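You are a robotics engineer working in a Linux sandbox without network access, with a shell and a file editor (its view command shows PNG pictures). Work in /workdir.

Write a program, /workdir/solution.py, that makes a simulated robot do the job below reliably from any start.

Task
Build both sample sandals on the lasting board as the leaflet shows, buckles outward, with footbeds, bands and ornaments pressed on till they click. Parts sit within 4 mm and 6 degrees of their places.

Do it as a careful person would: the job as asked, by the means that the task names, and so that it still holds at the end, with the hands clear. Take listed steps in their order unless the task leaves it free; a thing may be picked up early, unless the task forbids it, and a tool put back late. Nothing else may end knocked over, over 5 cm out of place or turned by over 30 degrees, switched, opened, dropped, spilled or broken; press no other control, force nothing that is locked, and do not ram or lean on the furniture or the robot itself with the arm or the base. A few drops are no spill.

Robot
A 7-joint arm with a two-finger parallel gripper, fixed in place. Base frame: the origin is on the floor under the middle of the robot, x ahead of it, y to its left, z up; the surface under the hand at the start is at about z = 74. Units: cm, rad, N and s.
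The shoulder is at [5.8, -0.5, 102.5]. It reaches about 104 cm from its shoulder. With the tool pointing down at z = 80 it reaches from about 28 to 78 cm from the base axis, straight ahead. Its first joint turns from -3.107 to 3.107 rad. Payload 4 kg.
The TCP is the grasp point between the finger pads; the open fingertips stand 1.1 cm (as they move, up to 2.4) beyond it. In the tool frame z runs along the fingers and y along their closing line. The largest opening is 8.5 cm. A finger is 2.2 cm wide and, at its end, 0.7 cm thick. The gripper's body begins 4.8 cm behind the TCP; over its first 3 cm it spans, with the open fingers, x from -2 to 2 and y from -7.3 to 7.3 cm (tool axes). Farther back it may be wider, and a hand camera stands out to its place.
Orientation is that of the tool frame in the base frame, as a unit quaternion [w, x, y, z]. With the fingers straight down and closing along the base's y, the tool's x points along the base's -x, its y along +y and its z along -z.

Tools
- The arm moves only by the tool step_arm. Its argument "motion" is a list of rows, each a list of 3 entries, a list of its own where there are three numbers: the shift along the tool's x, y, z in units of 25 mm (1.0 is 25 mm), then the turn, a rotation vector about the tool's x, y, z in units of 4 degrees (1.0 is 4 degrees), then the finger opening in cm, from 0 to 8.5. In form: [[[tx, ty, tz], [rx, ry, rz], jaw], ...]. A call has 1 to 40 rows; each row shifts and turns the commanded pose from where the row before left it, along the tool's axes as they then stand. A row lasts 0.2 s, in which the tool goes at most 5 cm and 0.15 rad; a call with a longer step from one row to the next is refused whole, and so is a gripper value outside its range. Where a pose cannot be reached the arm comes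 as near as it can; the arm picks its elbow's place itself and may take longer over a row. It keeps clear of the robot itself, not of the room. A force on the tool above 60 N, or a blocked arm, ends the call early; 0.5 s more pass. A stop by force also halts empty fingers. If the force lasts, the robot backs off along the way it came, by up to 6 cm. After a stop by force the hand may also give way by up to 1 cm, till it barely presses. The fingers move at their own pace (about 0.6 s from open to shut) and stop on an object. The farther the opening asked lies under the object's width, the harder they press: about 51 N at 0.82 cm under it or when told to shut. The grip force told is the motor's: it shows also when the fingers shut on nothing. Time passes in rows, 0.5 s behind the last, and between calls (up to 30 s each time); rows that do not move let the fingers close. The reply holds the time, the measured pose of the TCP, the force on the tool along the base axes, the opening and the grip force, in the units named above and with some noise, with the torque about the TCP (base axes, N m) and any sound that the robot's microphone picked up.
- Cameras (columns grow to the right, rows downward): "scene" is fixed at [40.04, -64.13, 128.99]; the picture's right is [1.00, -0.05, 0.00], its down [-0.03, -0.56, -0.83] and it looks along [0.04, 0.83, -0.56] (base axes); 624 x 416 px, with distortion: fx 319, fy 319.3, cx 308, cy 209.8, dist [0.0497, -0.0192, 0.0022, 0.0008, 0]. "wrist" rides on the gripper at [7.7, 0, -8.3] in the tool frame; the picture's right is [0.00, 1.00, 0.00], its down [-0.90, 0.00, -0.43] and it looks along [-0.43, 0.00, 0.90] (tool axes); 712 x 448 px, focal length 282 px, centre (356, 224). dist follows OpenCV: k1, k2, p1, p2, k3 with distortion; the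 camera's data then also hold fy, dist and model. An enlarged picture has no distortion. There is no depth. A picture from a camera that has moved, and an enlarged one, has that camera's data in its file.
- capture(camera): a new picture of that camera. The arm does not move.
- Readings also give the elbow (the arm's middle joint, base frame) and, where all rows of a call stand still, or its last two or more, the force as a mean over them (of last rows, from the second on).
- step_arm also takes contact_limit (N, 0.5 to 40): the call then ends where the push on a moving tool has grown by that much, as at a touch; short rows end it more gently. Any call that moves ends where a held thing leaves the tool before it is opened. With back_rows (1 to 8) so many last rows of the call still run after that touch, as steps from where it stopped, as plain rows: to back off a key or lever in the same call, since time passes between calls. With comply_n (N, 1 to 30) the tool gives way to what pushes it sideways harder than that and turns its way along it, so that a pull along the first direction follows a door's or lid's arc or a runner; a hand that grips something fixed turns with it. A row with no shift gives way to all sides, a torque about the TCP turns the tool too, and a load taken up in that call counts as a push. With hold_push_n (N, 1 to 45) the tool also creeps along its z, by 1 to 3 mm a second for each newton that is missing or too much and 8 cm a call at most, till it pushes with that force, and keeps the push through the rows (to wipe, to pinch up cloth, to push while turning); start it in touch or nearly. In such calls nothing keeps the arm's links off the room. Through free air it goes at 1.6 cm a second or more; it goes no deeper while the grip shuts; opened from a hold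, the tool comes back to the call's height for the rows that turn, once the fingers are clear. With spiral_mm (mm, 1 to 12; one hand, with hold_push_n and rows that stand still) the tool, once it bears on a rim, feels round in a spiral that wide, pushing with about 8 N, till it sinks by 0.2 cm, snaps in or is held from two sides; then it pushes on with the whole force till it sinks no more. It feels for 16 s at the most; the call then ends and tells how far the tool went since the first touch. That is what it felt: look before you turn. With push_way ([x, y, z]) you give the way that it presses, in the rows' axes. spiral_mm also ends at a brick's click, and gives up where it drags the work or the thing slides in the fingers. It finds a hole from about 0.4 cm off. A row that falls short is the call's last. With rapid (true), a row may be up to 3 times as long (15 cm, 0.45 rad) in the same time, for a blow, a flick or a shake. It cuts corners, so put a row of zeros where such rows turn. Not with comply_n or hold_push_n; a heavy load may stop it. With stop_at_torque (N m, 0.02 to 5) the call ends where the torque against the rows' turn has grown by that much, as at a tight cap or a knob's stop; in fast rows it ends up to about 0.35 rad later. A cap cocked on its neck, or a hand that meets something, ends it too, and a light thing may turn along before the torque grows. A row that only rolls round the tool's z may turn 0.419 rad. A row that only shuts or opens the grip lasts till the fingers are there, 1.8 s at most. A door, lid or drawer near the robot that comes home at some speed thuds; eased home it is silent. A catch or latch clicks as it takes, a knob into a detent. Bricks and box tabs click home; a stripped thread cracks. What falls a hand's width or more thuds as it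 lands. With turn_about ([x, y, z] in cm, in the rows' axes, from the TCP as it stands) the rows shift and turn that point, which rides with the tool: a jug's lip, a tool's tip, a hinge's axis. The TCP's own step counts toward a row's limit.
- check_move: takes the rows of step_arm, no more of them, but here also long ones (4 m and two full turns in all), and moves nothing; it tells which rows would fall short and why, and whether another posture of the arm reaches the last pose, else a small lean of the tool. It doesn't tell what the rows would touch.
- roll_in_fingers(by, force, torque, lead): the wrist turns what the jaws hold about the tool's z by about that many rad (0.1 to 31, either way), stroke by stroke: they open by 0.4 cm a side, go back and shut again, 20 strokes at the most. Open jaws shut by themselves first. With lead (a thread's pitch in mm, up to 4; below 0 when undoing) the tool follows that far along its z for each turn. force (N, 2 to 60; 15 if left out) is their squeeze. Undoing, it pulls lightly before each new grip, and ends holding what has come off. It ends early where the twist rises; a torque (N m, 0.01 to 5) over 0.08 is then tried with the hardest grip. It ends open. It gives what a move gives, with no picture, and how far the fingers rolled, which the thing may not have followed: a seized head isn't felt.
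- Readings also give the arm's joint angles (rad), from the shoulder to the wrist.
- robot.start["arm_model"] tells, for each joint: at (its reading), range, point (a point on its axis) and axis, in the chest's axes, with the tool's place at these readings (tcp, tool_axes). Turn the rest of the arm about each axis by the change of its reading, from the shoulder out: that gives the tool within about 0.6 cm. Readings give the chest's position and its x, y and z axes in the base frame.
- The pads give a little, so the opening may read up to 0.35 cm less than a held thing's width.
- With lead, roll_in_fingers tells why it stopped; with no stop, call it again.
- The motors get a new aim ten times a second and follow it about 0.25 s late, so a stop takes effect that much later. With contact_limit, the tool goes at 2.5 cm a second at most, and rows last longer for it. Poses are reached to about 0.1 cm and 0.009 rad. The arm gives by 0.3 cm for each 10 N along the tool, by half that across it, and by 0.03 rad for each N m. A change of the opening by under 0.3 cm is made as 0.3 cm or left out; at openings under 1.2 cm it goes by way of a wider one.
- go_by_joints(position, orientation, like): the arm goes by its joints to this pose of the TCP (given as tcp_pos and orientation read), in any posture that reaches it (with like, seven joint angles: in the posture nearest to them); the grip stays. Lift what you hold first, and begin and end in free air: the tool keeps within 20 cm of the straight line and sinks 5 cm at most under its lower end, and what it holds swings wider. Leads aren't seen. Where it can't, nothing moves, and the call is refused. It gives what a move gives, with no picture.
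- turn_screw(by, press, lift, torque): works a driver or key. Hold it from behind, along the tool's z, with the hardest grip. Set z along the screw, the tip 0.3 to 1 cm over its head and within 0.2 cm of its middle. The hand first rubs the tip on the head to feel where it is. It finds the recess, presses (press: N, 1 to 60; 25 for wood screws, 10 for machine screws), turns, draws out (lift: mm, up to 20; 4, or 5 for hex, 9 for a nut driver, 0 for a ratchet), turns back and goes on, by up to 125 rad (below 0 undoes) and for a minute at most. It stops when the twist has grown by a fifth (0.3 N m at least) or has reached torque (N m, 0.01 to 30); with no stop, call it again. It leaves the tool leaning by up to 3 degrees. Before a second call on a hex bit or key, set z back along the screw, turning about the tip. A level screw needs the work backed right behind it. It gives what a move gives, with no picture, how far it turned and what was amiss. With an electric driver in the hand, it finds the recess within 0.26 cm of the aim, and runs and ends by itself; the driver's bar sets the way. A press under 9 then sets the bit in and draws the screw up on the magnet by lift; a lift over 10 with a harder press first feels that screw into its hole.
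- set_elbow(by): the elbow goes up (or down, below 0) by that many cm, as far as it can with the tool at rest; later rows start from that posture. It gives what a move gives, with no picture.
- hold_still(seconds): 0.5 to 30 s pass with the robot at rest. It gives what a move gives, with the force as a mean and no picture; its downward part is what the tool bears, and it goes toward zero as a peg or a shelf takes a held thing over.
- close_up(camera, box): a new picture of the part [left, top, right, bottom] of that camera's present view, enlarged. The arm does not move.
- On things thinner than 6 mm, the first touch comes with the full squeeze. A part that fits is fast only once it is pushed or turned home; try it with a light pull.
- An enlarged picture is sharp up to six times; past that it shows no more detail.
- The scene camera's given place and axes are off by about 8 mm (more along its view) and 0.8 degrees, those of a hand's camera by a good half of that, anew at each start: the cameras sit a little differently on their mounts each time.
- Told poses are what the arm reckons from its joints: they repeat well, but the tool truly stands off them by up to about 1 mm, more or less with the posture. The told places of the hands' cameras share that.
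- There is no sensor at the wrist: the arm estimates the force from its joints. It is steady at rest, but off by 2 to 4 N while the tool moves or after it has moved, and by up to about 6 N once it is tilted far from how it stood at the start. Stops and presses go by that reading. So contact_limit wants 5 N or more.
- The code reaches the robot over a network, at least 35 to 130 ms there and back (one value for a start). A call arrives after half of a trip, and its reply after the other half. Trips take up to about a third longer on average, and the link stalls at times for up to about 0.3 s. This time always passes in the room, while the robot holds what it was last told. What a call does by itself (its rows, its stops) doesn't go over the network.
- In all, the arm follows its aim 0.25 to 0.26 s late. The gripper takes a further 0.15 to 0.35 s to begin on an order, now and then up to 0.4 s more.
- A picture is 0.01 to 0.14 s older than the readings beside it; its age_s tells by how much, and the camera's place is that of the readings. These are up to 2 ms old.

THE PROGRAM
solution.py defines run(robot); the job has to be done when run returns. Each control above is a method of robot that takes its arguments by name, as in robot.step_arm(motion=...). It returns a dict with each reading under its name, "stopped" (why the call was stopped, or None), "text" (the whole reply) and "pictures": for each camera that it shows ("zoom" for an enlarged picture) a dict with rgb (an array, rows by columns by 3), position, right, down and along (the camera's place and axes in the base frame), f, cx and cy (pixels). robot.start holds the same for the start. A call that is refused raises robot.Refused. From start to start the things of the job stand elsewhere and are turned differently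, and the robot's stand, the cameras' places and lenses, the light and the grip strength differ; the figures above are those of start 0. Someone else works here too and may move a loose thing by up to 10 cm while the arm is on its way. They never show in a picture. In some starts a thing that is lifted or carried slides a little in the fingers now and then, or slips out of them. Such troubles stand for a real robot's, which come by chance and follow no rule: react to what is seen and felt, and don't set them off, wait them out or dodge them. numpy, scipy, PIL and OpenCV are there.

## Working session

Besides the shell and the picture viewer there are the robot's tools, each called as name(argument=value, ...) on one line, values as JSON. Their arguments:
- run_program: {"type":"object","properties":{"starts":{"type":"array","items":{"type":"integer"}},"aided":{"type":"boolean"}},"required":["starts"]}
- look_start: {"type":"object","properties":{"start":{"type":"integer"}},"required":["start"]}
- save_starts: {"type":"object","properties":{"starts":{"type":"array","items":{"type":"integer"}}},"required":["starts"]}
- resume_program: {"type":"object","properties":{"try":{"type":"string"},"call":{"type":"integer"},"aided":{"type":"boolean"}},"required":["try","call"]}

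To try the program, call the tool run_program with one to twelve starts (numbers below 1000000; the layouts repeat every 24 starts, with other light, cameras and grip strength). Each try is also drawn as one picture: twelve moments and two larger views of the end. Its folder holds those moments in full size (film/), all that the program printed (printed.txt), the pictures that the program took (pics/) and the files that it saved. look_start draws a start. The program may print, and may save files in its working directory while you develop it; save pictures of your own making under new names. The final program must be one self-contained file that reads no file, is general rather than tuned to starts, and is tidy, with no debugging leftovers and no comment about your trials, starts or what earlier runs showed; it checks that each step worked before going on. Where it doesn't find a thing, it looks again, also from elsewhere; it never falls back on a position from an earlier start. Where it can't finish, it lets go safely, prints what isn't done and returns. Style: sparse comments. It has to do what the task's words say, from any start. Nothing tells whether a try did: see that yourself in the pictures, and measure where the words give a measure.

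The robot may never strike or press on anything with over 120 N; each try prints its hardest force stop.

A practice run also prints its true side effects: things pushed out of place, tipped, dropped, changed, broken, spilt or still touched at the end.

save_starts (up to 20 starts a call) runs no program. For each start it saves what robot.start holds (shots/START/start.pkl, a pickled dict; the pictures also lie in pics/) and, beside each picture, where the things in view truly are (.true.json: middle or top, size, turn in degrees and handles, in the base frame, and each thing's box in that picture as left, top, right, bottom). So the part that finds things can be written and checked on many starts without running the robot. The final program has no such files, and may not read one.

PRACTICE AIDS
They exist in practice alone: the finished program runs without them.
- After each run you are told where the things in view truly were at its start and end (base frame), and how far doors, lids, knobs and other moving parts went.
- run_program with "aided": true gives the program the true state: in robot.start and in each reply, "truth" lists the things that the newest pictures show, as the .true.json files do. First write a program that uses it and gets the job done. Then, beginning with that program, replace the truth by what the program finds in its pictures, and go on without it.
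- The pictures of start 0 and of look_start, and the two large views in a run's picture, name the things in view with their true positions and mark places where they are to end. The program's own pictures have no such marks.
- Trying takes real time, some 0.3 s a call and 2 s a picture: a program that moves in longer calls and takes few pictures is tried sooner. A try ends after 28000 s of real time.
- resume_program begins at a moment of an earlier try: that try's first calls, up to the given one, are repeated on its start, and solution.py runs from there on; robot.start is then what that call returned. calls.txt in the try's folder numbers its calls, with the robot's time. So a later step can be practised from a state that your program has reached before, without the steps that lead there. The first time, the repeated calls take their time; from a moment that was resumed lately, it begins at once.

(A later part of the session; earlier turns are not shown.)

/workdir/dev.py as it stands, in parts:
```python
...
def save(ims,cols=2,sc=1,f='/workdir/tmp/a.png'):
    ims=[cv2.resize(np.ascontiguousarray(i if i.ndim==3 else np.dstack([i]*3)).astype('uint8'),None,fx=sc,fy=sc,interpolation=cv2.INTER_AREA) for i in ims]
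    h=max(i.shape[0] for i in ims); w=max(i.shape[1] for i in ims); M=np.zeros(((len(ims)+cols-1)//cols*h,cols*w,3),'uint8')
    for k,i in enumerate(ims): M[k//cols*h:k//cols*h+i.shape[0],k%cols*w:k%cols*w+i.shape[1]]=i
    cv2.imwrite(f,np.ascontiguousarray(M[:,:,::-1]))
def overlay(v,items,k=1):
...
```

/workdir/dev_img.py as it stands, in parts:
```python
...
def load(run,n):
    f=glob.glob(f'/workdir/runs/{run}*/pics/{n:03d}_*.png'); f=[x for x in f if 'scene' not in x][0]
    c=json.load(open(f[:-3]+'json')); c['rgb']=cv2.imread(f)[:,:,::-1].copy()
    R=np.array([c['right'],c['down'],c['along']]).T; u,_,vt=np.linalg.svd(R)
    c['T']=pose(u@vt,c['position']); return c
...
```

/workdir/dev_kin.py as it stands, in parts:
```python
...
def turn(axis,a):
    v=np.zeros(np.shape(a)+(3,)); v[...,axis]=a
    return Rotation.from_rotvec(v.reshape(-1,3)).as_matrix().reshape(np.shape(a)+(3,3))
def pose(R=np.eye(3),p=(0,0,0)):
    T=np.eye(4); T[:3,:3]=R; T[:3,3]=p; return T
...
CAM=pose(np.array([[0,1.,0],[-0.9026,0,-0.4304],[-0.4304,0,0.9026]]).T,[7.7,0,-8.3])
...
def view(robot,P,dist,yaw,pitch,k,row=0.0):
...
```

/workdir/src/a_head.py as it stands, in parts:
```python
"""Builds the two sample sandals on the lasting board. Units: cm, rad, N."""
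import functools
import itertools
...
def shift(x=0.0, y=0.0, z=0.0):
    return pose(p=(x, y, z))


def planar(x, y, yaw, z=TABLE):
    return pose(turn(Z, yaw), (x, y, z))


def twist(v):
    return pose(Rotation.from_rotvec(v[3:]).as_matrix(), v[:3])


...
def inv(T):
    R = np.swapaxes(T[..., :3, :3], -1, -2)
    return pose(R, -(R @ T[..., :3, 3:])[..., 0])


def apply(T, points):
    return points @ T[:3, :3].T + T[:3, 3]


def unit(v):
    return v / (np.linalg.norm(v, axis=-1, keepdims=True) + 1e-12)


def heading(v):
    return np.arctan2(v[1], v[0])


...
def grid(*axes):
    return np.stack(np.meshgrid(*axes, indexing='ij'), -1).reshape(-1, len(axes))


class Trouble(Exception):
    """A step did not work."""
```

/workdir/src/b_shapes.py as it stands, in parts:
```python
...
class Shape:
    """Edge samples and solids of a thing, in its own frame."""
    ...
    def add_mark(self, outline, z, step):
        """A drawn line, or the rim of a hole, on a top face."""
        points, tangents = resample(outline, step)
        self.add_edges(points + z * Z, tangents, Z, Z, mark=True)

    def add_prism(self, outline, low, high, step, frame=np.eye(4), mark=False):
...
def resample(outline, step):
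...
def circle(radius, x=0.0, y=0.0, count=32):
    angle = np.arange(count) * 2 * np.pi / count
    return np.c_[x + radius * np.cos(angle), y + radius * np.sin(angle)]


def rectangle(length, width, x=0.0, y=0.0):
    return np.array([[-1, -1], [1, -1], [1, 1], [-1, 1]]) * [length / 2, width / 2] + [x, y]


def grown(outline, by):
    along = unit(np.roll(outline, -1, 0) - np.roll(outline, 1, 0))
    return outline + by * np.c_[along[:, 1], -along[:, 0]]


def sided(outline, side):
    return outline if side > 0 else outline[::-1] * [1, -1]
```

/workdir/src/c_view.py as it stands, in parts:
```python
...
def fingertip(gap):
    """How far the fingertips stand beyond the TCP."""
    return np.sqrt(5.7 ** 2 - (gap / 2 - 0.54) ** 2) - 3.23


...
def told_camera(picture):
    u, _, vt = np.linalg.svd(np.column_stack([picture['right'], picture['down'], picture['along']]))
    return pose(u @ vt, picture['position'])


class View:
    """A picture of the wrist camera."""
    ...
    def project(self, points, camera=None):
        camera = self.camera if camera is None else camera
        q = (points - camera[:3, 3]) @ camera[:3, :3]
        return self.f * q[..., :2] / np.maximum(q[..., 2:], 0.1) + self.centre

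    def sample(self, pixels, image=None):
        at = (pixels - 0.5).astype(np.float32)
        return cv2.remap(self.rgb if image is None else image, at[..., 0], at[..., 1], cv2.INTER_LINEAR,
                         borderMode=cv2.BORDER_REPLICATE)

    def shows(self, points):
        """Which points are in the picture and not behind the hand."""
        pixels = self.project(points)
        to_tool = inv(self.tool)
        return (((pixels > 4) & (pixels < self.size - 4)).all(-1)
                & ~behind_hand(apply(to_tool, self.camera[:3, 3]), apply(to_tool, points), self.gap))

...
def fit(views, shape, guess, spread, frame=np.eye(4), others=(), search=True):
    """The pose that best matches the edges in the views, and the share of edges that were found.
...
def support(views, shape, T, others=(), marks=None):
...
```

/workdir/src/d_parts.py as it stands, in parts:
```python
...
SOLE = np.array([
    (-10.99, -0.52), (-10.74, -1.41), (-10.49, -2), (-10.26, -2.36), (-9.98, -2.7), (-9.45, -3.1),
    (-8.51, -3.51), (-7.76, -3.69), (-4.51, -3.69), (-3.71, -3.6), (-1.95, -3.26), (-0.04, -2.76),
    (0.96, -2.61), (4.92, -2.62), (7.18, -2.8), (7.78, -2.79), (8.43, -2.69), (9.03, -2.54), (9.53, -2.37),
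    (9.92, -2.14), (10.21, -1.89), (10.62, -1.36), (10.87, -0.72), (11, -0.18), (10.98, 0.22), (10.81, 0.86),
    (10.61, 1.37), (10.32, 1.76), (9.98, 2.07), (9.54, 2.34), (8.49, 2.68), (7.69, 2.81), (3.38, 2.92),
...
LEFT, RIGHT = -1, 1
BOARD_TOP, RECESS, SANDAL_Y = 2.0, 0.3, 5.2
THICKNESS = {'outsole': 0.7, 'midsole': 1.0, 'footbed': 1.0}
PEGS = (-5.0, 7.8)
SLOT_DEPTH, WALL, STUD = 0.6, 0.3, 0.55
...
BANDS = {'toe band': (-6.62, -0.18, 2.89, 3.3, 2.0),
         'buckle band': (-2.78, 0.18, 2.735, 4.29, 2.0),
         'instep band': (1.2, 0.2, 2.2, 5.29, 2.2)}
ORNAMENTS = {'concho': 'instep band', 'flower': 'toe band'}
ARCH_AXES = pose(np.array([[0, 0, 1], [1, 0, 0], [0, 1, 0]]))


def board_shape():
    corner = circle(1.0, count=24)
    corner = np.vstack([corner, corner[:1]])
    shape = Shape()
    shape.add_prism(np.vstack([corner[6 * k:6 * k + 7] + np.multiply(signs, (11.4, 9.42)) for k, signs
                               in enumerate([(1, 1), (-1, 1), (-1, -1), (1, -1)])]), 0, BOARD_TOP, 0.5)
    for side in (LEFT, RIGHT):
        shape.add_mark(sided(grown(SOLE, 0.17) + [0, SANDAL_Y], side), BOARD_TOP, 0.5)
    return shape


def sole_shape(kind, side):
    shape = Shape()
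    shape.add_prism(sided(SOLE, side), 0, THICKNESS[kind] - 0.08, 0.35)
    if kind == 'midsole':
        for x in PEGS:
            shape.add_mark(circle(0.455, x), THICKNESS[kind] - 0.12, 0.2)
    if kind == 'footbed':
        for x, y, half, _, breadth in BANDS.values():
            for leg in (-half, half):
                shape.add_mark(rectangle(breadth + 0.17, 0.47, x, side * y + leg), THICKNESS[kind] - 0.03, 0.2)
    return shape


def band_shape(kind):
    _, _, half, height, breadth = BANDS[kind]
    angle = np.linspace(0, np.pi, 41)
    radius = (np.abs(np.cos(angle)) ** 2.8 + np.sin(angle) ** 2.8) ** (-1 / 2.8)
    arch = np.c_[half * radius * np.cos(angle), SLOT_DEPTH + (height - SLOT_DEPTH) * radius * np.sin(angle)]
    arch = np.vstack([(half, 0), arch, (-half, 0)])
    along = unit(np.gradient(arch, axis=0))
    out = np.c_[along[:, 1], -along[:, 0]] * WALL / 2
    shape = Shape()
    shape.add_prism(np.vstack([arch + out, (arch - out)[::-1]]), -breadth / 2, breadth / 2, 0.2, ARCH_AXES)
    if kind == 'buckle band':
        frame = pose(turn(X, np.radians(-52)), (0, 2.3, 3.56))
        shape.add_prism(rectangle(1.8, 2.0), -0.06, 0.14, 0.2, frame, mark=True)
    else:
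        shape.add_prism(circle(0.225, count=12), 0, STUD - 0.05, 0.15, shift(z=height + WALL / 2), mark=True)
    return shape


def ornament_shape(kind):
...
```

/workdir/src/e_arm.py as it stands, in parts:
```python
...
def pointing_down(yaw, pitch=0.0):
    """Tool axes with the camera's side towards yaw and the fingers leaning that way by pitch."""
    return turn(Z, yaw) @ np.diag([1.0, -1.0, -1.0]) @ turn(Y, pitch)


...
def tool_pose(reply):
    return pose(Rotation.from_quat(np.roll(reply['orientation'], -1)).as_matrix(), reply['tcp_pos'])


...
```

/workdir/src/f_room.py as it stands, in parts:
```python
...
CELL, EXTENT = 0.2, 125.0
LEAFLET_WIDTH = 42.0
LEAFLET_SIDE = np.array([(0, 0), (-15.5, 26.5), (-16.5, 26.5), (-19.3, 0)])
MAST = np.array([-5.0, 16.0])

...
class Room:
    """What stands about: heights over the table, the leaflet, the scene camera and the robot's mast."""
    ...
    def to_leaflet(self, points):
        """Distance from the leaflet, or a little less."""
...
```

View /workdir/tmp/a.png

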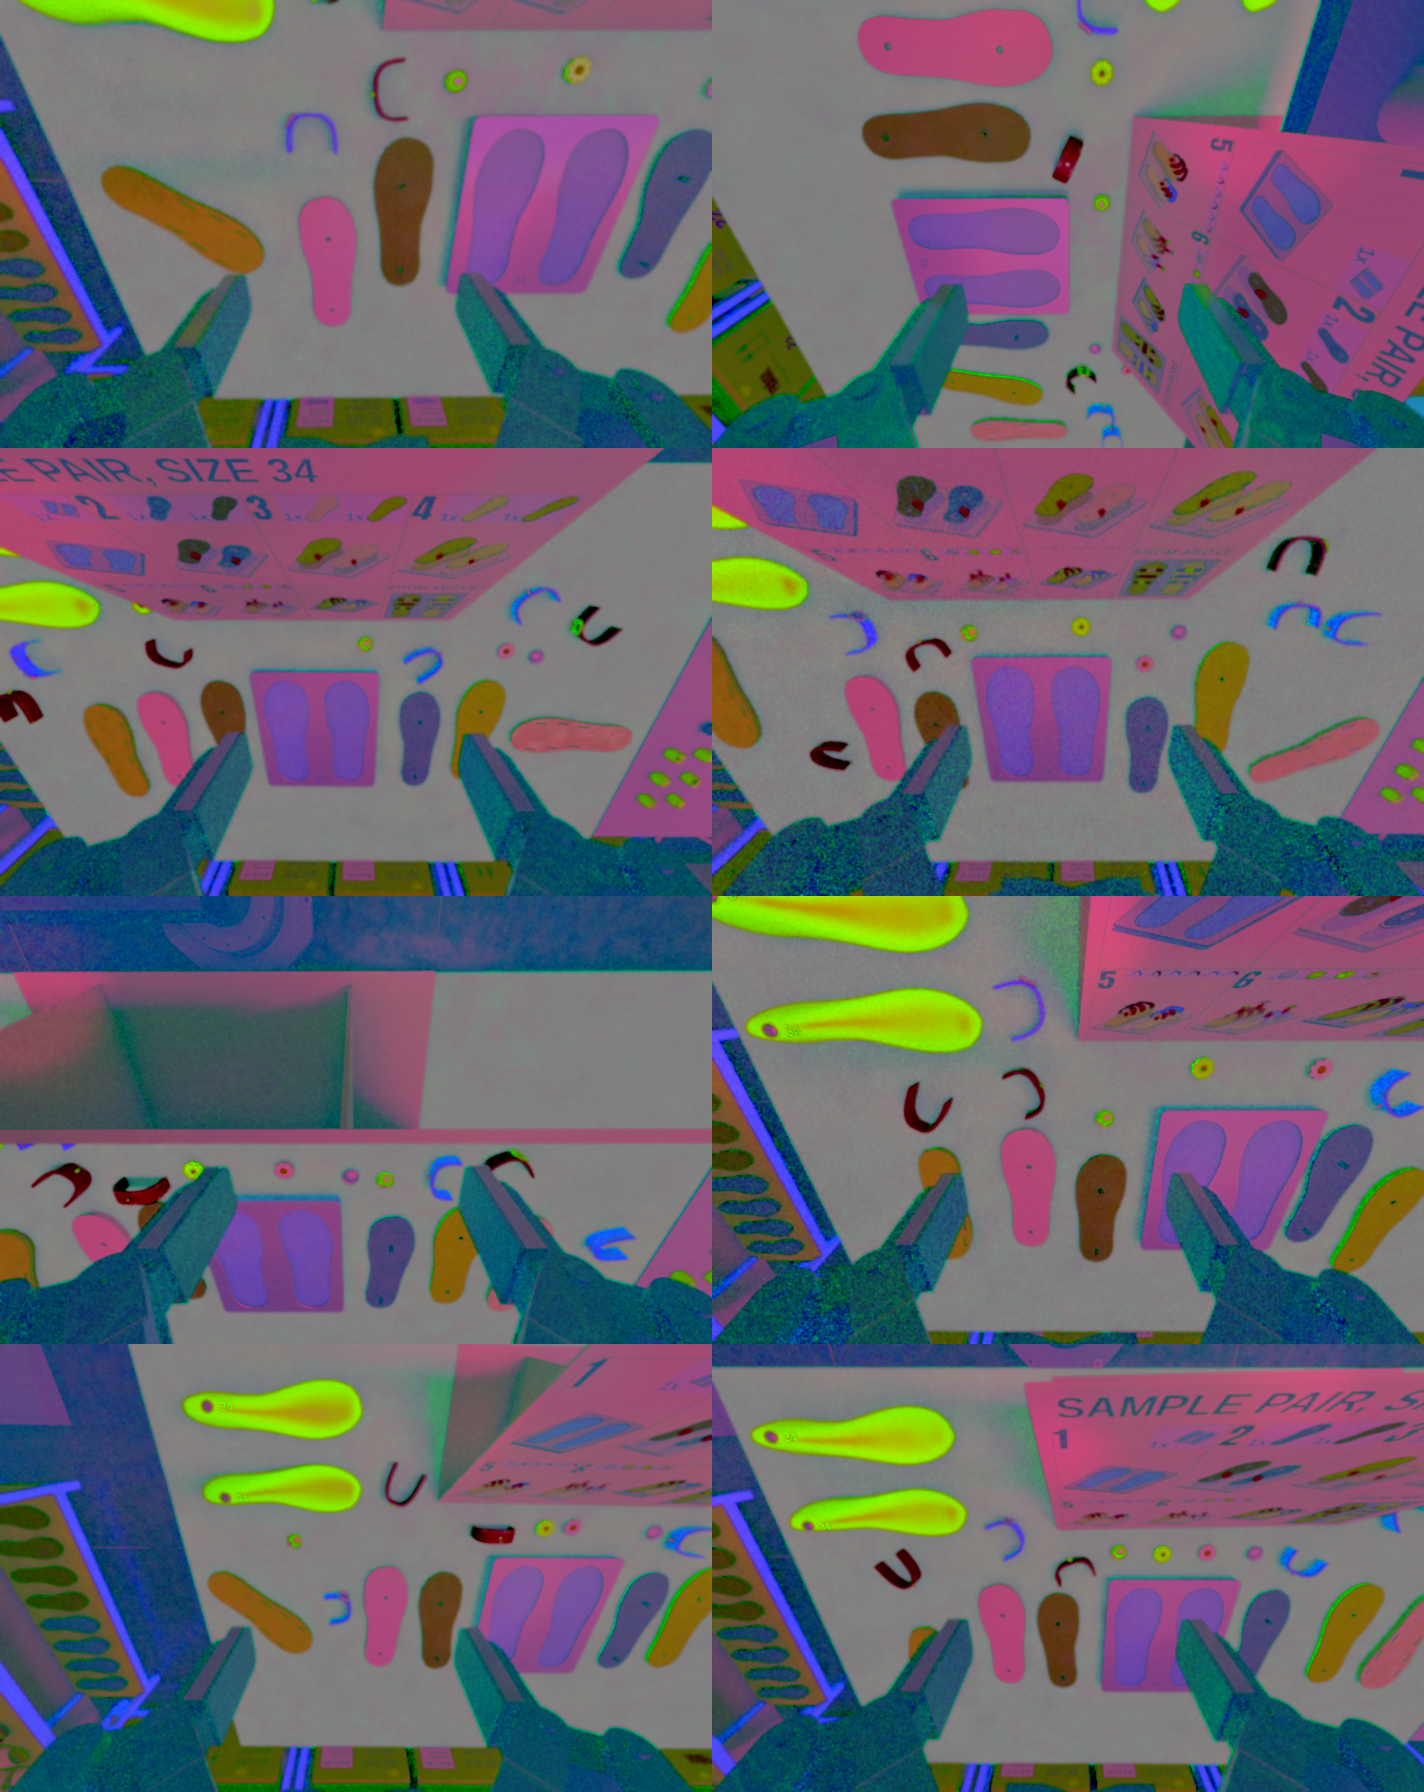

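```bash
cd /workdir && python3 - <<'E'
exec(open('/workdir/dev.py').read())
def tints(rgb):
    L=np.log(rgb+6); light=L.mean(2); green=L[...,1]-(L[...,0]+L[...,2])/2; blue=L[...,2]-L[...,0]
    return np.dstack([light,green,blue])
import collections
S=collections.defaultdict(list)
B={0:(62,28),19:(62,23),1:(67,13),13:(67,13)}
for n in range(24):
    d=pickle.load(open(f'shots/{n}/start.pkl','rb')); v=View(d['pictures']['wrist'],tool_pose(d),np.eye(4),8.5)
    t=tints(v.rgb); m=(t[...,1]>0.1)&(np.abs(t[...,2])<0.4)&(t[...,0]>3.7)
    tab=np.median(t[m],0); r=t-tab
    def add(k,P):
        P=np.array(P,float); P=P[v.shows(P)]
        if len(P): S[k]+=list(v.sample(v.project(P)[None],r.astype('float32'))[0])
    if n in B:
        x,y=B[n]; add('recess',[(x+a,y+b,75.7) for a in range(-8,9,2) for b in (-5.2,5.2)]); add('board',[(x+a,y+b,76) for a in range(-8,9,2) for b in (0,9.8,-9.8)])
    for th in json.load(open(f'shots/{n}/pics/000_wrist.true.json'))['things']:
        P=np.array(th['centre'])
        if 'band' not in th['name'] and 'orn' not in th['name']: continue
        if not v.shows(P[None])[0]: continue
        l,tp,rr,b=th['box']; c=r[tp:b,l:rr].reshape(-1,3); c=c[(c[:,1]<-.06)|(np.abs(c[:,2])>.2)]
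        if len(c)<20: continue
        md=np.median(c,0)
        if 'band' in th['name']: S['red' if md[2]<0 else 'blue']+=list(c)
        else: S[th['name']+('Y' if md[2]<-.4 else 'W')].append(md)
for k,a in S.items(): a=np.array(a); print(k,len(a),np.percentile(a,[2,10,30,50,70,90,98],axis=0).T.round(2).tolist())
E
```

```text
Traceback (most recent call last):
  File "<stdin>", line 21, in <module>
KeyError: 'box'
```

```bash
cd /workdir && python3 - <<'E'
exec(open('/workdir/dev.py').read())
def tints(rgb):
    L=np.log(rgb+6); light=L.mean(2); green=L[...,1]-(L[...,0]+L[...,2])/2; blue=L[...,2]-L[...,0]
    return np.dstack([light,green,blue])
import collections
S=collections.defaultdict(list)
B={0:(62,28),19:(62,23),1:(67,13),13:(67,13)}
for n in range(24):
    d=pickle.load(open(f'shots/{n}/start.pkl','rb')); v=View(d['pictures']['wrist'],tool_pose(d),np.eye(4),8.5)
    t=tints(v.rgb); m=(t[...,1]>0.1)&(np.abs(t[...,2])<0.4)&(t[...,0]>3.7)
    tab=np.median(t[m],0); r=t-tab
    def add(k,P):
        P=np.array(P,float); P=P[v.shows(P)]
        if len(P): S[k]+=list(v.sample(v.project(P)[None],r.astype('float32'))[0])
    if n in B:
        x,y=B[n]; add('recess',[(x+a,y+b,75.7) for a in range(-8,9,2) for b in (-5.2,5.2)]); add('board',[(x+a,y+b,76) for a in range(-8,9,2) for b in (0,9.8,-9.8)])
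    for th in json.load(open(f'shots/{n}/pics/000_wrist.true.json'))['things']:
        P=np.array(th['centre'])
        if 'band' not in th['name'] and 'orn' not in th['name'] or 'box' not in th: continue
        if not v.shows(P+CORN if 0 else P+grid((-3,3),(-3,3),(0,))).all(): continue
        l,tp,rr,b=th['box']; c=r[tp:b,l:rr].reshape(-1,3); c=c[(c[:,1]<-.06)|(np.abs(c[:,2])>.2)]
        if len(c)<20: continue
        md=np.median(c,0)
        if 'band' in th['name']: S['red' if md[2]<0 else 'blue']+=list(c)
        else: S[th['name']+('Y' if md[2]<-.4 else 'W')].append(md)
for k,a in S.items(): a=np.array(a); print(k,len(a),np.percentile(a,[2,10,30,50,70,90,98],axis=0).T.round(2).tolist())
E
```

```text
recess 52 [[-0.49, -0.4, -0.35, -0.28, -0.14, 0.02, 0.09], [-0.16, -0.15, -0.14, -0.14, -0.13, -0.12, -0.11], [-0.14, 0.13, 0.16, 0.19, 0.21, 0.22, 0.22]]
board 74 [[-0.49, -0.27, -0.17, -0.06, 0.34, 0.54, 0.64], [-0.16, -0.16, -0.15, -0.14, -0.13, -0.09, -0.08], [-0.15, -0.01, 0.01, 0.01, 0.03, 0.06, 0.15]]
red 37641 [[-1.82, -1.43, -1.05, -0.75, -0.44, -0.07, 0.35], [-0.64, -0.56, -0.39, -0.28, -0.15, -0.08, -0.03], [-1.1, -1.01, -0.76, -0.54, -0.3, -0.08, -0.01]]
concho ornamentY 21 [[-0.67, -0.57, -0.48, -0.28, -0.26, -0.18, -0.13], [-0.01, 0.0, 0.02, 0.03, 0.04, 0.06, 0.07], [-0.69, -0.68, -0.65, -0.61, -0.57, -0.51, -0.48]]
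flower ornamentW 22 [[0.26, 0.33, 0.36, 0.44, 0.52, 0.57, 0.63], [-0.15, -0.15, -0.14, -0.14, -0.13, -0.12, -0.06], [-0.19, -0.09, -0.05, -0.04, -0.03, 0.0, 0.04]]
blue 25059 [[-1.91, -1.66, -1.19, -0.83, -0.46, -0.11, 0.27], [-0.2, -0.18, -0.15, -0.12, -0.09, -0.06, -0.01], [-0.08, 0.07, 0.23, 0.34, 0.47, 0.65, 0.77]]
flower ornamentY 18 [[-0.25, -0.1, -0.02, 0.11, 0.18, 0.28, 0.32], [-0.01, 0.02, 0.04, 0.08, 0.13, 0.16, 0.17], [-1.08, -1.06, -0.95, -0.84, -0.78, -0.6, -0.55]]
concho ornamentW 19 [[-0.05, 0.05, 0.11, 0.16, 0.2, 0.28, 0.35], [-0.16, -0.15, -0.15, -0.14, -0.14, -0.13, -0.12], [-0.01, 0.0, 0.01, 0.01, 0.01, 0.02, 0.03]]
```

```bash
cd /workdir && cat >> dev.py <<'E'
from dev_kin import CAM
def loadview(run,n,E=np.eye(4),gap=8.5):
    f=[x for x in glob.glob(f'/workdir/runs/{run}*/pics/{n:03d}_*.png') if 'scene' not in x][0]
    c=json.load(open(f[:-3]+'json')); c['rgb']=cv2.imread(f)[:,:,::-1]
    return View(c,told_camera(c)@inv(CAM),E,gap)
E
python3 - <<'E'
exec(open('/workdir/dev.py').read())
E=np.load('tmp/E2.npy'); E=E if E.shape==(4,4) else twist(E[:6])
ns=sorted(int(os.path.basename(f)[:3]) for f in glob.glob('runs/010_start0/pics/*zoom.png')); print(ns)
V=[loadview('010',n,E) for n in ns if 102<=n<=110]
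sh=band_shape('buckle band'); best=[]
for s in (1,-1):
  for yaw in (0,np.pi):
    R=turn(Z,yaw)@turn(Y,-s*np.pi/2); T=pose(R,np.array([51.5,-.9,75])-R@[0,0,2.2])
    T,su=fit(V,sh,T,[.01,.6,.6,.15,.001,.001]); best.append((su,T)); print(s,yaw,su,support(V,sh,T,marks=True))
T=max(best,key=lambda b:b[0])[1]; print(T)
save([overlay(v,[(sh,T)],2)[150:750,400:1050] for v in V]+[overlay(v,[],2)[150:750,400:1050] for v in V],4,.6)
E
```

```text
[6, 8, 11, 14, 17, 20, 22, 25, 28, 31, 34, 37, 40, 43, 45, 48, 50, 53, 55, 58, 60, 63, 65, 68, 70, 73, 75, 77, 80, 82, 84, 87, 89, 91, 94, 96, 98, 100, 103, 105, 108, 110, 112, 114, 117, 119, 121, 124, 126, 128, 130, 132, 134]
1 0 0.6856256463288521 0.11888111888111888
1 3.141592653589793 0.1780962128966223 0.1807909604519774
-1 0 0.20307692307692307 0.3125
-1 3.141592653589793 0.7564766839378239 0.624113475177305
[[ 0.    -0.022 -1.    53.533]
 [ 0.    -1.     0.022 -0.949]
 [-1.    -0.    -0.    74.992]
 [ 0.     0.     0.     1.   ]]
```

View /workdir/tmp/a.png

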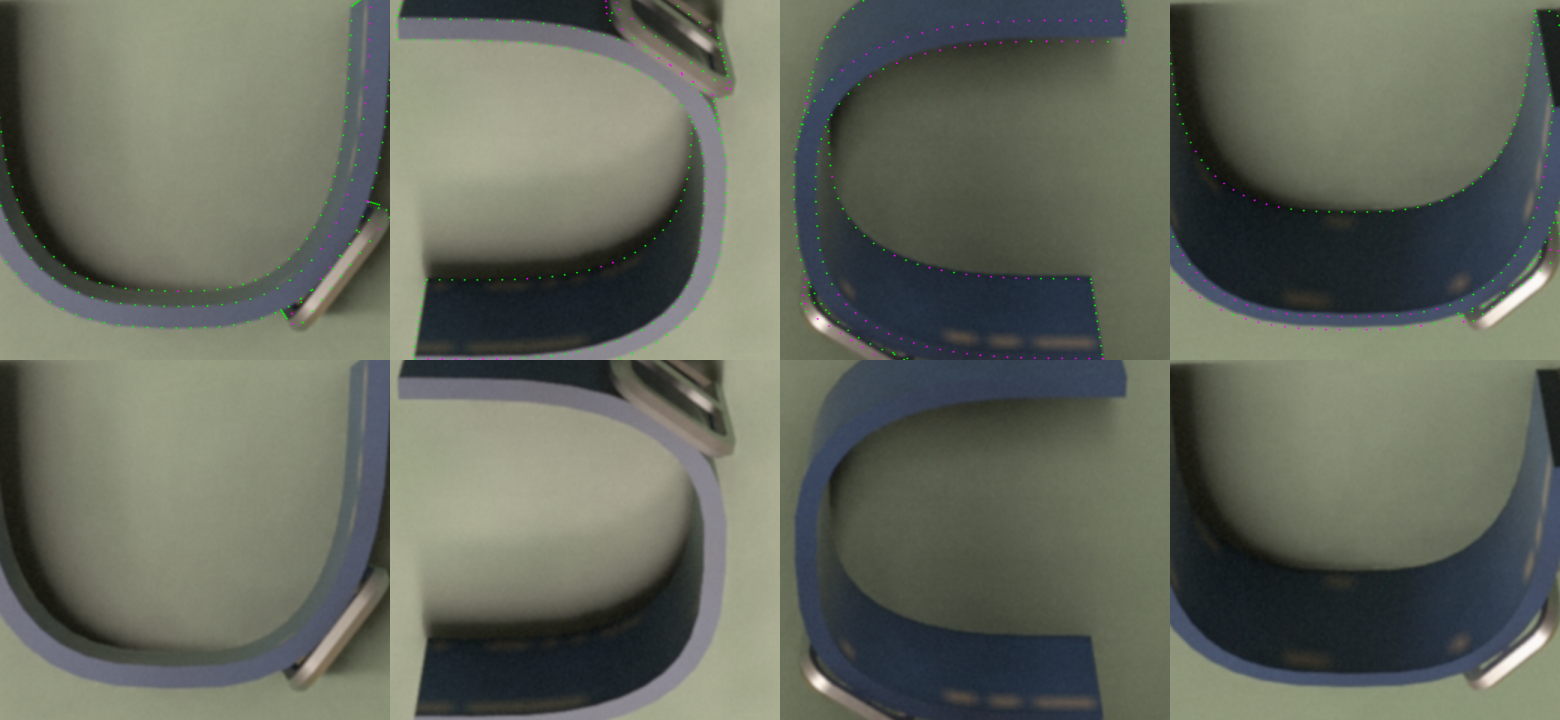

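```bash
cd /workdir && python3 - <<'E'
s=open('src/d_parts.py').read()
s=s.replace("(0, 2.3, 3.56))\n        shape.add_prism(rectangle(1.8, 2.0)","(0, 2.26, 3.61))\n        shape.add_prism(rectangle(1.8, 2.1)")
s=s.replace('''def board_shape():''','''def leaflet_shape():
    shape = Shape()
    run, rise = LEAFLET_SIDE[1]
    length = np.hypot(run, rise)
    shape.add_prism(rectangle(length, LEAFLET_WIDTH, -length / 2), -0.3, 0, 0.7, pose(turn(Y, np.arctan2(rise, -run))))
    return shape


def recesses():
    return [sided(grown(SOLE, 0.17) + [0, SANDAL_Y], side) for side in (LEFT, RIGHT)]


def board_shape():''')
s=s.replace('''    for side in (LEFT, RIGHT):
        shape.add_mark(sided(grown(SOLE, 0.17) + [0, SANDAL_Y], side), BOARD_TOP, 0.5)
''','''    for outline in recesses():
        shape.add_mark(outline, BOARD_TOP, 0.5)
''')
s=s.replace('''    if kind == 'midsole':''','''    if kind == 'outsole':
        for x in PEGS:
            shape.add_prism(circle(0.35, x, count=12), THICKNESS[kind], PEG_TOP, 0.25, mark=True)
    if kind == 'midsole':''')
s=s.replace("PEGS = (-5.0, 7.8)","PEGS, PEG_TOP = (-5.0, 7.8), 2.2")
s=s.replace("ARCH_AXES =","LEAFLET_WIDTH, LEAFLET_SIDE = 42.0, np.array([(0, 0), (-15.5, 26.5), (-16.5, 26.5), (-19.3, 0)])\nARCH_AXES =")
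s+='''

def lying(kind, up):
    """A band on one of its rims, with its middle over the origin."""
    _, _, _, height, breadth = BANDS[kind]
    return shift(z=breadth / 2) @ pose(turn(Y, -up * np.pi / 2)) @ shift(z=-height / 2)


def finger_grasps(x, z, lean, yaw, y, width):
    """Tool poses in a part's frame, with the camera on either side.

    The fingers close along y, their tips are centred on (x, z), and the hand leans from z towards x.
    """
    for flip in (0, np.pi):
        R = turn(Z, yaw) @ turn(Y, lean) @ pointing_down(flip)
        yield pose(R, np.array([x, y, z]) - fingertip(width - 0.2) * R[:, 2]), width


def pinch_point(lean):
    """Where the middle of the fingertips lies from their lowest corner, when that bears near a given spot."""
    return -np.clip(2 * lean, -0.7, 0.7) * np.cos(lean), 1.1 * abs(np.sin(lean))


def sole_grasps(kind, side):
    points = resample(sided(SOLE, side), 0.1)[0]
    for x, lean in itertools.product((2.6, 4.6, -5.4, 7.4), np.radians(range(-56, 57, 7))):
        near = points[np.abs(points[:, 0] - x) < 0.8]
        lines = [np.polyfit(near[near[:, 1] * s > 0, 0] - x, near[near[:, 1] * s > 0, 1], 1) for s in (-1, 1)]
        slope, y = np.mean(lines, 0)
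        dx, dz = pinch_point(lean)
        for grasp, width in finger_grasps(x + dx, 0.14 + dz, lean, slope, y, lines[1][1] - lines[0][1]):
            yield grasp, width, 0.08 * abs(x - 1) + lean ** 2


def band_grasps(kind):
    _, _, half, _, breadth = BANDS[kind]
    for lean in np.radians(range(-146, 147, 4)):
        if abs(lean) > 1.1 and round(np.degrees(lean)) % 12 not in (2, 10):
            continue
        dx, dz = pinch_point(lean)
        z = SLOT_DEPTH + 0.25 + dz if abs(lean) < 1.1 else 1.45
        spots = [dx] * int(abs(lean) < 0.9) + [np.sign(lean) * (0.16 - breadth / 2 + 1.1 * abs(np.cos(lean)))] * int(abs(lean) > 0.45)
        for x in spots:
            for grasp, width in finger_grasps(x, z, lean, 0, 0, 2 * half + WALL):
                yield grasp, width, 0.4 * abs(x - dx) * (abs(lean) < 1.1)


def ornament_grasps(kind):
    for yaw, lean in itertools.product(np.radians(range(0, 360, 45 if kind == 'flower' else 15)),
                                       np.radians(range(0, 57, 7))):
        dx, dz = pinch_point(lean)
        for grasp, width in finger_grasps(0, 0.14 + dz, lean, yaw, 0, 2.7 if kind == 'flower' else 2.4):
            yield shift(*turn(Z, yaw) @ X * dx) @ grasp, width, lean ** 2


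class Part:
    """A part of one sandal: its shape, how it rests and is held, where it is, and where it belongs on its base."""

    def __init__(self, kind, side, base):
        self.kind, self.side, self.base = kind, side, base
        self.name = f"{'left' if side == LEFT else 'right'} {kind}"
        self.pose, self.done = None, False
        self.rests, turns = [np.eye(4)], 1
        if kind in THICKNESS:
            self.shape, grasps = sole_shape(kind, side), sole_grasps(kind, side)
            self.seat = shift(z=THICKNESS[base.kind]) if base else shift(0, side * SANDAL_Y, BOARD_TOP - RECESS)
        elif kind in BANDS:
            self.shape, grasps = band_shape(kind), band_grasps(kind)
            x, y = BANDS[kind][:2]
            self.seat = planar(x, side * y, np.pi * (side == LEFT), THICKNESS['footbed'] - SLOT_DEPTH)
            self.rests += [lying(kind, 1), lying(kind, -1)]
            turns = 1 if kind == 'buckle band' else 2
        else:
            self.shape, grasps = ornament_shape(kind), ornament_grasps(kind)
            self.seat = shift(z=BANDS[base.kind][3] + WALL / 2)
            turns = 8 if kind == 'flower' else 24
        self.symmetries = pose(turn(Z, np.arange(turns) * 2 * np.pi / turns))
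        self.grasps, self.widths, self.costs = map(np.array, zip(*grasps))
        self.points = np.vstack([ring for hull in self.shape.hulls for ring in hull])


def make_parts():
    """All parts, in the order in which the leaflet puts them on."""
    parts = {}
    order = [('outsole', None), ('midsole', 'outsole'), ('footbed', 'midsole'), ('instep band', 'footbed'),
             ('buckle band', 'footbed'), ('toe band', 'footbed'), *ORNAMENTS.items()]
    for (kind, base), side in itertools.product(order, (LEFT, RIGHT)):
        parts[kind, side] = Part(kind, side, parts.get((base, side)))
    return list(parts.values())
'''
open('src/d_parts.py','w').write(s)
s=open('src/f_room.py').read()
s=s.replace('''LEAFLET_WIDTH = 42.0
LEAFLET_SIDE = np.array([(0, 0), (-15.5, 26.5), (-16.5, 26.5), (-19.3, 0)])
''','')
open('src/f_room.py','w').write(s)
E
cat > src/h_find.py <<'E'


# ---------------------------------------------------------------- finding things
# Colours are (lightness, greenness, blueness) on a log scale, less those of the table.

SOLE_TINTS = {('outsole', LEFT): (-0.42, -0.19, -0.54), ('outsole', RIGHT): (-0.67, -0.15, -0.05),
              ('midsole', LEFT): (0.06, -0.07, -0.62), ('midsole', RIGHT): (0.6, -0.15, -0.06),
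              ('footbed', LEFT): (0.14, -0.1, -0.57), ('footbed', RIGHT): (0.44, -0.11, -0.16)}
RECESS_TINT = (-0.25, -0.14, 0.19)


def tints(rgb):
    log = np.log(rgb + 6)
    red, green, blue = np.moveaxis(log, -1, 0)
    return np.stack([log.mean(-1), green - (red + blue) / 2, blue - red], -1)


def table_tint(views):
    colours = np.vstack([tints(view.rgb[::3, ::3]).reshape(-1, 3) for view in views])
    green = (colours[:, 1] > 0.09) & (np.abs(colours[:, 2]) < 0.4) & (colours[:, 0] > 3.7)
    if green.mean() < 0.02:
        raise Trouble('the table is not in view')
    return np.median(colours[green], 0)


def swollen(mask, radius):
    size = 2 * int(round(radius)) + 1
    return cv2.dilate(mask.astype(np.uint8), cv2.getStructuringElement(cv2.MORPH_ELLIPSE, (size, size))) > 0


class Chart:
    """A view redrawn on a level plane around a point."""

    def __init__(self, view, room, table, middle, half, scale):
        self.view, self.scale, self.z, self.origin = view, scale, middle[2], middle[:2] - half
        count = 4 * int(half * scale / 2)
        self.points = self.places(grid(np.arange(count), np.arange(count))[:, ::-1]).reshape(count, count, 3)
        coarse = self.points[2::4, 2::4]
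        rays = view.camera[:3, 3] - coarse
        seen = view.shows(coarse) & (unit(rays)[..., 2] > 0.5)
        for share in np.linspace(0, 1, 30):
            seen &= room.to_leaflet(coarse + share * rays) > 0.5
        self.seen = cv2.resize(seen.astype(np.float32), (count, count)) > 0.99
        self.colours = tints(view.sample(view.project(self.points))) - table
        _, green, blue = np.moveaxis(self.colours, -1, 0)
        self.bare = self.seen & (green > -0.06) & (blue > -0.3) & (blue < 0.15)
        if self.bare.sum() > 20 * scale ** 2:
            self.colours[..., 0] -= np.percentile(self.colours[self.bare, 0], 60)

    def places(self, pixels):
        return np.c_[self.origin + (pixels + 0.5) / self.scale, np.full(len(pixels), self.z)]

    def pixels(self, points):
        """Where the camera sees points on the plane."""
        eye = self.view.camera[:3, 3]
        flat = eye + (points - eye) * (self.z - eye[2]) / np.minimum(points[..., 2:] - eye[2], -1)
        return (flat[..., :2] - self.origin) * self.scale - 0.5

    def like(self, tint):
        return np.clip(2.5 - np.linalg.norm((self.colours - tint) / (0.25, 0.04, 0.08), axis=-1), 0, 1) * self.seen

    def outlines(self, hulls, T):
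        return [self.pixels(apply(T, low + share * (high - low)))
                for low, high in hulls for share in np.linspace(0, 1, 9 if len(low) > 64 else 3)]

    def mask(self, hulls, T):
        return drawn(self.outlines(hulls, T), self.seen.shape) > 0

    def blobs(self, mask, least, most=np.inf):
        """The pixels of each patch whose area lies in the given range."""
        _, labels, stats, _ = cv2.connectedComponentsWithStats(mask.astype(np.uint8))
        areas = stats[:, cv2.CC_STAT_AREA] / self.scale ** 2
        return [labels == k for k in range(1, len(areas)) if least < areas[k] < most]

    def matches(self, evidence, hulls, poses, rim, within=None):
        """For each pose: how well the outline can be slid onto the evidence, and the pose that gives."""
        found = []
        for T in poses:
            outlines = self.outlines(hulls, T)
            corners = np.vstack(outlines)
            low = np.floor(corners.min(0) - rim * self.scale - 1)
            size = np.ceil(corners.max(0) + rim * self.scale + 2 - low).astype(int)
            inside = drawn([outline - low for outline in outlines], size[::-1])
            around = swollen(drawn([cv2.convexHull((corners - low).astype(np.float32))[:, 0]], size[::-1]), rim * self.scale)
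            hit, near = (cv2.filter2D(evidence.astype(np.float32), -1, kernel.astype(np.float32),
                                      borderType=cv2.BORDER_CONSTANT) for kernel in (inside, around))
            score = 2 * hit / (inside.sum() + near) * (1 if within is None else within)
            at = np.unravel_index(score.argmax(), score.shape)[::-1]
            found.append((score.max(), shift(*(at - size // 2 - low) / self.scale) @ T))
        return sorted(found, key=lambda match: -match[0])


def drawn(outlines, shape):
    image = np.zeros(shape, np.uint8)
    for outline in outlines:
        cv2.fillPoly(image, [np.round(np.clip(outline, -9999, 9999) * 16).astype(np.int32)], 1, shift=4)
    return image


def fit_level(views, shape, guess, play, angle, others=(), search=True):
    """Like fit, for a thing that can only slide and turn on a level surface."""
    middle = shape.points.mean(0)
    return fit(views, shape, guess, [play, play, 0.02, 0.001, 0.001, angle], pose(guess[:3, :3].T, middle), others, search)


def spot_board(chart, shape):
    """The board's pose if the chart shows it."""
    hulls = [[np.c_[outline, np.full(len(outline), BOARD_TOP)]] * 2 for outline in recesses()]
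    poses = [planar(*chart.view.camera[:2, 3], yaw) for yaw in np.radians(range(0, 360, 5))]
    fits = []
    for score, T in chart.matches(chart.like(RECESS_TINT), hulls, poses, 1.0)[:1]:
        for yaw in (0, np.pi) if score > 0.5 else ():
            with contextlib.suppress(Trouble):
                fits.append(fit([chart.view], shape, T @ planar(0, 0, yaw, 0), [1.5, 1.5, 0.4, 0.01, 0.01, 0.07]))
    T, share = max(fits, key=lambda found: found[1], default=(None, 0))
    return T if share > 0.45 else None


def spot_sole(chart, free, part, twin):
    """How well the chart shows the sole, and where. twin is the sole of like colour and outline, if there is one."""
    evidence = chart.like(SOLE_TINTS[part.kind, part.side]) * free
    poses = [planar(*chart.view.camera[:2, 3], yaw) for yaw in np.radians(range(0, 360, 6))]
    for _ in range(2):
        if evidence.sum() < 70 * chart.scale ** 2:
            break
        score, guess = chart.matches(evidence, part.shape.hulls[:1], poses, 0.6)[0]
        if score < 0.65:
            break
        with contextlib.suppress(Trouble):
            T, share = max((fit_level([chart.view], part.shape, guess @ planar(0, 0, yaw, 0), 1.2, 0.08)
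                            for yaw in (0, np.pi)), key=lambda found: found[1])
            if share > 0.5 and (twin is None or darkness(chart.view, part, T) > darkness(chart.view, twin, T)):
                return score + share, T
        evidence = evidence * ~chart.mask(part.shape.hulls, guess)
    return 0, None


def darkness(view, part, T):
    """How much darker than the rest of its top a sole is where its holes or slots should be."""
    holes = ([(x, 0) for x in PEGS] if part.kind == 'midsole' else
             [(x, part.side * y + leg) for x, y, half, _, _ in BANDS.values() for leg in (-half, half)])
    points = apply(T, np.c_[holes, np.full(len(holes), 0.9)][:, None] + grid((0, 1.9), (0,), (0,)))
    light = tints(view.sample(view.project(points)))[view.shows(points).all(1), :, 0]
    return np.median(light[:, 1] - light[:, 0]) if len(light) else 0


def identify(chart, evidence, place, parts):
    """Which small part lies at the place, and how."""
    within = np.linalg.norm(chart.points - place, axis=-1) < 3.5
    found = []
    for part in {part.kind: part for part in parts}.values():
        for rest in part.rests:
            upright = rest[2, 2] > 0.9
            span = 360 // len(part.symmetries) if upright else 360
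            if len(part.symmetries) > 1 and rest[2, 0] < -0.9:
                continue
            poses = [planar(*place[:2], yaw) @ rest for yaw in np.radians(range(0, span, 10))]
            score, guess = chart.matches(evidence, part.shape.hulls, poses, 0.7, within)[0]
            found.append((score, guess, part))
    best = (0, None, None)
    for score, guess, part in found:
        if score > max(0.5, max(other[0] for other in found) - 0.15):
            with contextlib.suppress(Trouble):
                T, share = fit_level([chart.view], part.shape, guess, 0.4, 0.15)
                merit = score + share + 0.3 * (support([chart.view], part.shape, T, marks=True) - share) * (part.kind in BANDS)
                if share > 0.35 and merit > best[0]:
                    best = merit, T, part
    _, T, part = best
    if part is None:
        return None, None
    blue = np.median(chart.colours[chart.mask(part.shape.hulls, T), 2])
    side = LEFT if {'concho': blue < -0.35, 'flower': blue > -0.45}.get(part.kind, blue < -0.02) else RIGHT
    return next((other for other in parts if (other.kind, other.side) == (part.kind, side)), None), T
E
sed -i 's/^import functools/import contextlib\nimport functools/' src/a_head.py
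cat > tmp/f1.py <<'E'
exec(open('/workdir/dev.py').read())
parts=make_parts(); print([len(p.grasps) for p in parts]); BS=board_shape(); LS=leaflet_shape()
ims=[]
for n in map(int,sys.argv[1:]):
    d=pickle.load(open(f'shots/{n}/start.pkl','rb')); v=View(d['pictures']['wrist'],tool_pose(d),np.eye(4),8.5)
    room=Room(np.zeros(3)); tab=table_tint([v]); t=time.time()
    c=Chart(v,room,tab,np.r_[v.camera[:2,3],75.5],60,2); B=spot_board(c,BS); t1=time.time()-t
    print(n,'board',None if B is None else (B[:3,3],round(np.degrees(heading(B[:,0])),1)),round(t1,1))
    if B is None: continue
    items=[(BS,B)]; room.leaflet=planar(*B[:2,3],heading(B[:,0]))@shift(-20.8)
    c=Chart(v,room,tab,np.r_[v.camera[:2,3],75],60,2.5); free=~c.mask(BS.hulls,B); out=[]
    for p in parts[:6]:
        twin=next((o for o in parts[2:6] if o is not p and o.side==p.side),None) if p.base else None
        s,T=spot_sole(c,free,p,twin)
        if T is not None: items.append((p.shape,T)); out.append(f'{p.name} {s:.2f} {T[0,3]:.0f},{T[1,3]:.0f},{np.degrees(heading(T[:,0]))+90:.0f}')
    print('   ',out,round(time.time()-t,1)); ims.append(overlay(v,items+[(LS,room.leaflet)]))
save(ims,2)
E
python3 tmp/f1.py 0 2 6 9 11 16 17 23
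```

```text
[136, 136, 136, 136, 136, 136, 148, 148, 148, 148, 148, 148, 432, 432, 144, 144]
0 board (array([61.64 , 27.732, 73.75 ]), np.float64(0.2)) 0.6
    ['left outsole 1.83 63,10,92', 'right outsole 1.75 62,45,93', 'right midsole 1.91 70,0,91', 'left footbed 1.77 63,-19,-36'] 5.0
2 board (array([61.942, 22.79 , 74.019]), np.float64(-0.1)) 0.5
    ['left outsole 1.89 65,5,85', 'right outsole 1.90 66,40,90', 'right midsole 1.94 63,-7,88'] 3.5
6 board (array([67.39 , 18.032, 74.2  ]), np.float64(-0.1)) 0.6
    ['right outsole 1.89 71,36,91', 'right midsole 1.40 70,-11,81', 'left footbed 1.69 73,-21,91', 'right footbed 1.91 69,65,176'] 5.0
9 board (array([67.216, 13.129, 73.809]), np.float64(0.2)) 0.6
    ['right outsole 1.81 73,31,93', 'left midsole 1.80 64,42,95', 'right midsole 1.75 69,-16,86', 'right footbed 1.87 74,61,31'] 4.3
11 board (array([65.891, 17.859, 73.755]), np.float64(0.5)) 0.6
    ['right outsole 1.57 73,36,91', 'right midsole 1.58 70,-10,87'] 2.0
16 board (array([62.044, 28.274, 73.843]), np.float64(-0.3)) 0.5
    ['right outsole 1.60 70,46,-88', 'left midsole 1.83 66,62,91', 'right midsole 1.77 63,-0,85', 'left footbed 1.79 65,-18,179', 'right footbed 1.84 53,75,80'] 4.8
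17 board (array([67.162, 22.758, 74.152]), np.float64(0.1)) 0.5
    ['left outsole 1.87 72,5,91', 'left midsole 1.82 70,50,93', 'left footbed 1.87 67,-24,18', 'right footbed 1.87 65,65,101'] 4.9
23 board (array([62.371, 18.259, 73.515]), np.float64(0.1)) 0.5
    ['left outsole 1.84 63,1,92', 'left midsole 1.78 69,46,99', 'left footbed 1.91 57,-27,-10', 'right footbed 1.82 62,64,14'] 4.8
```

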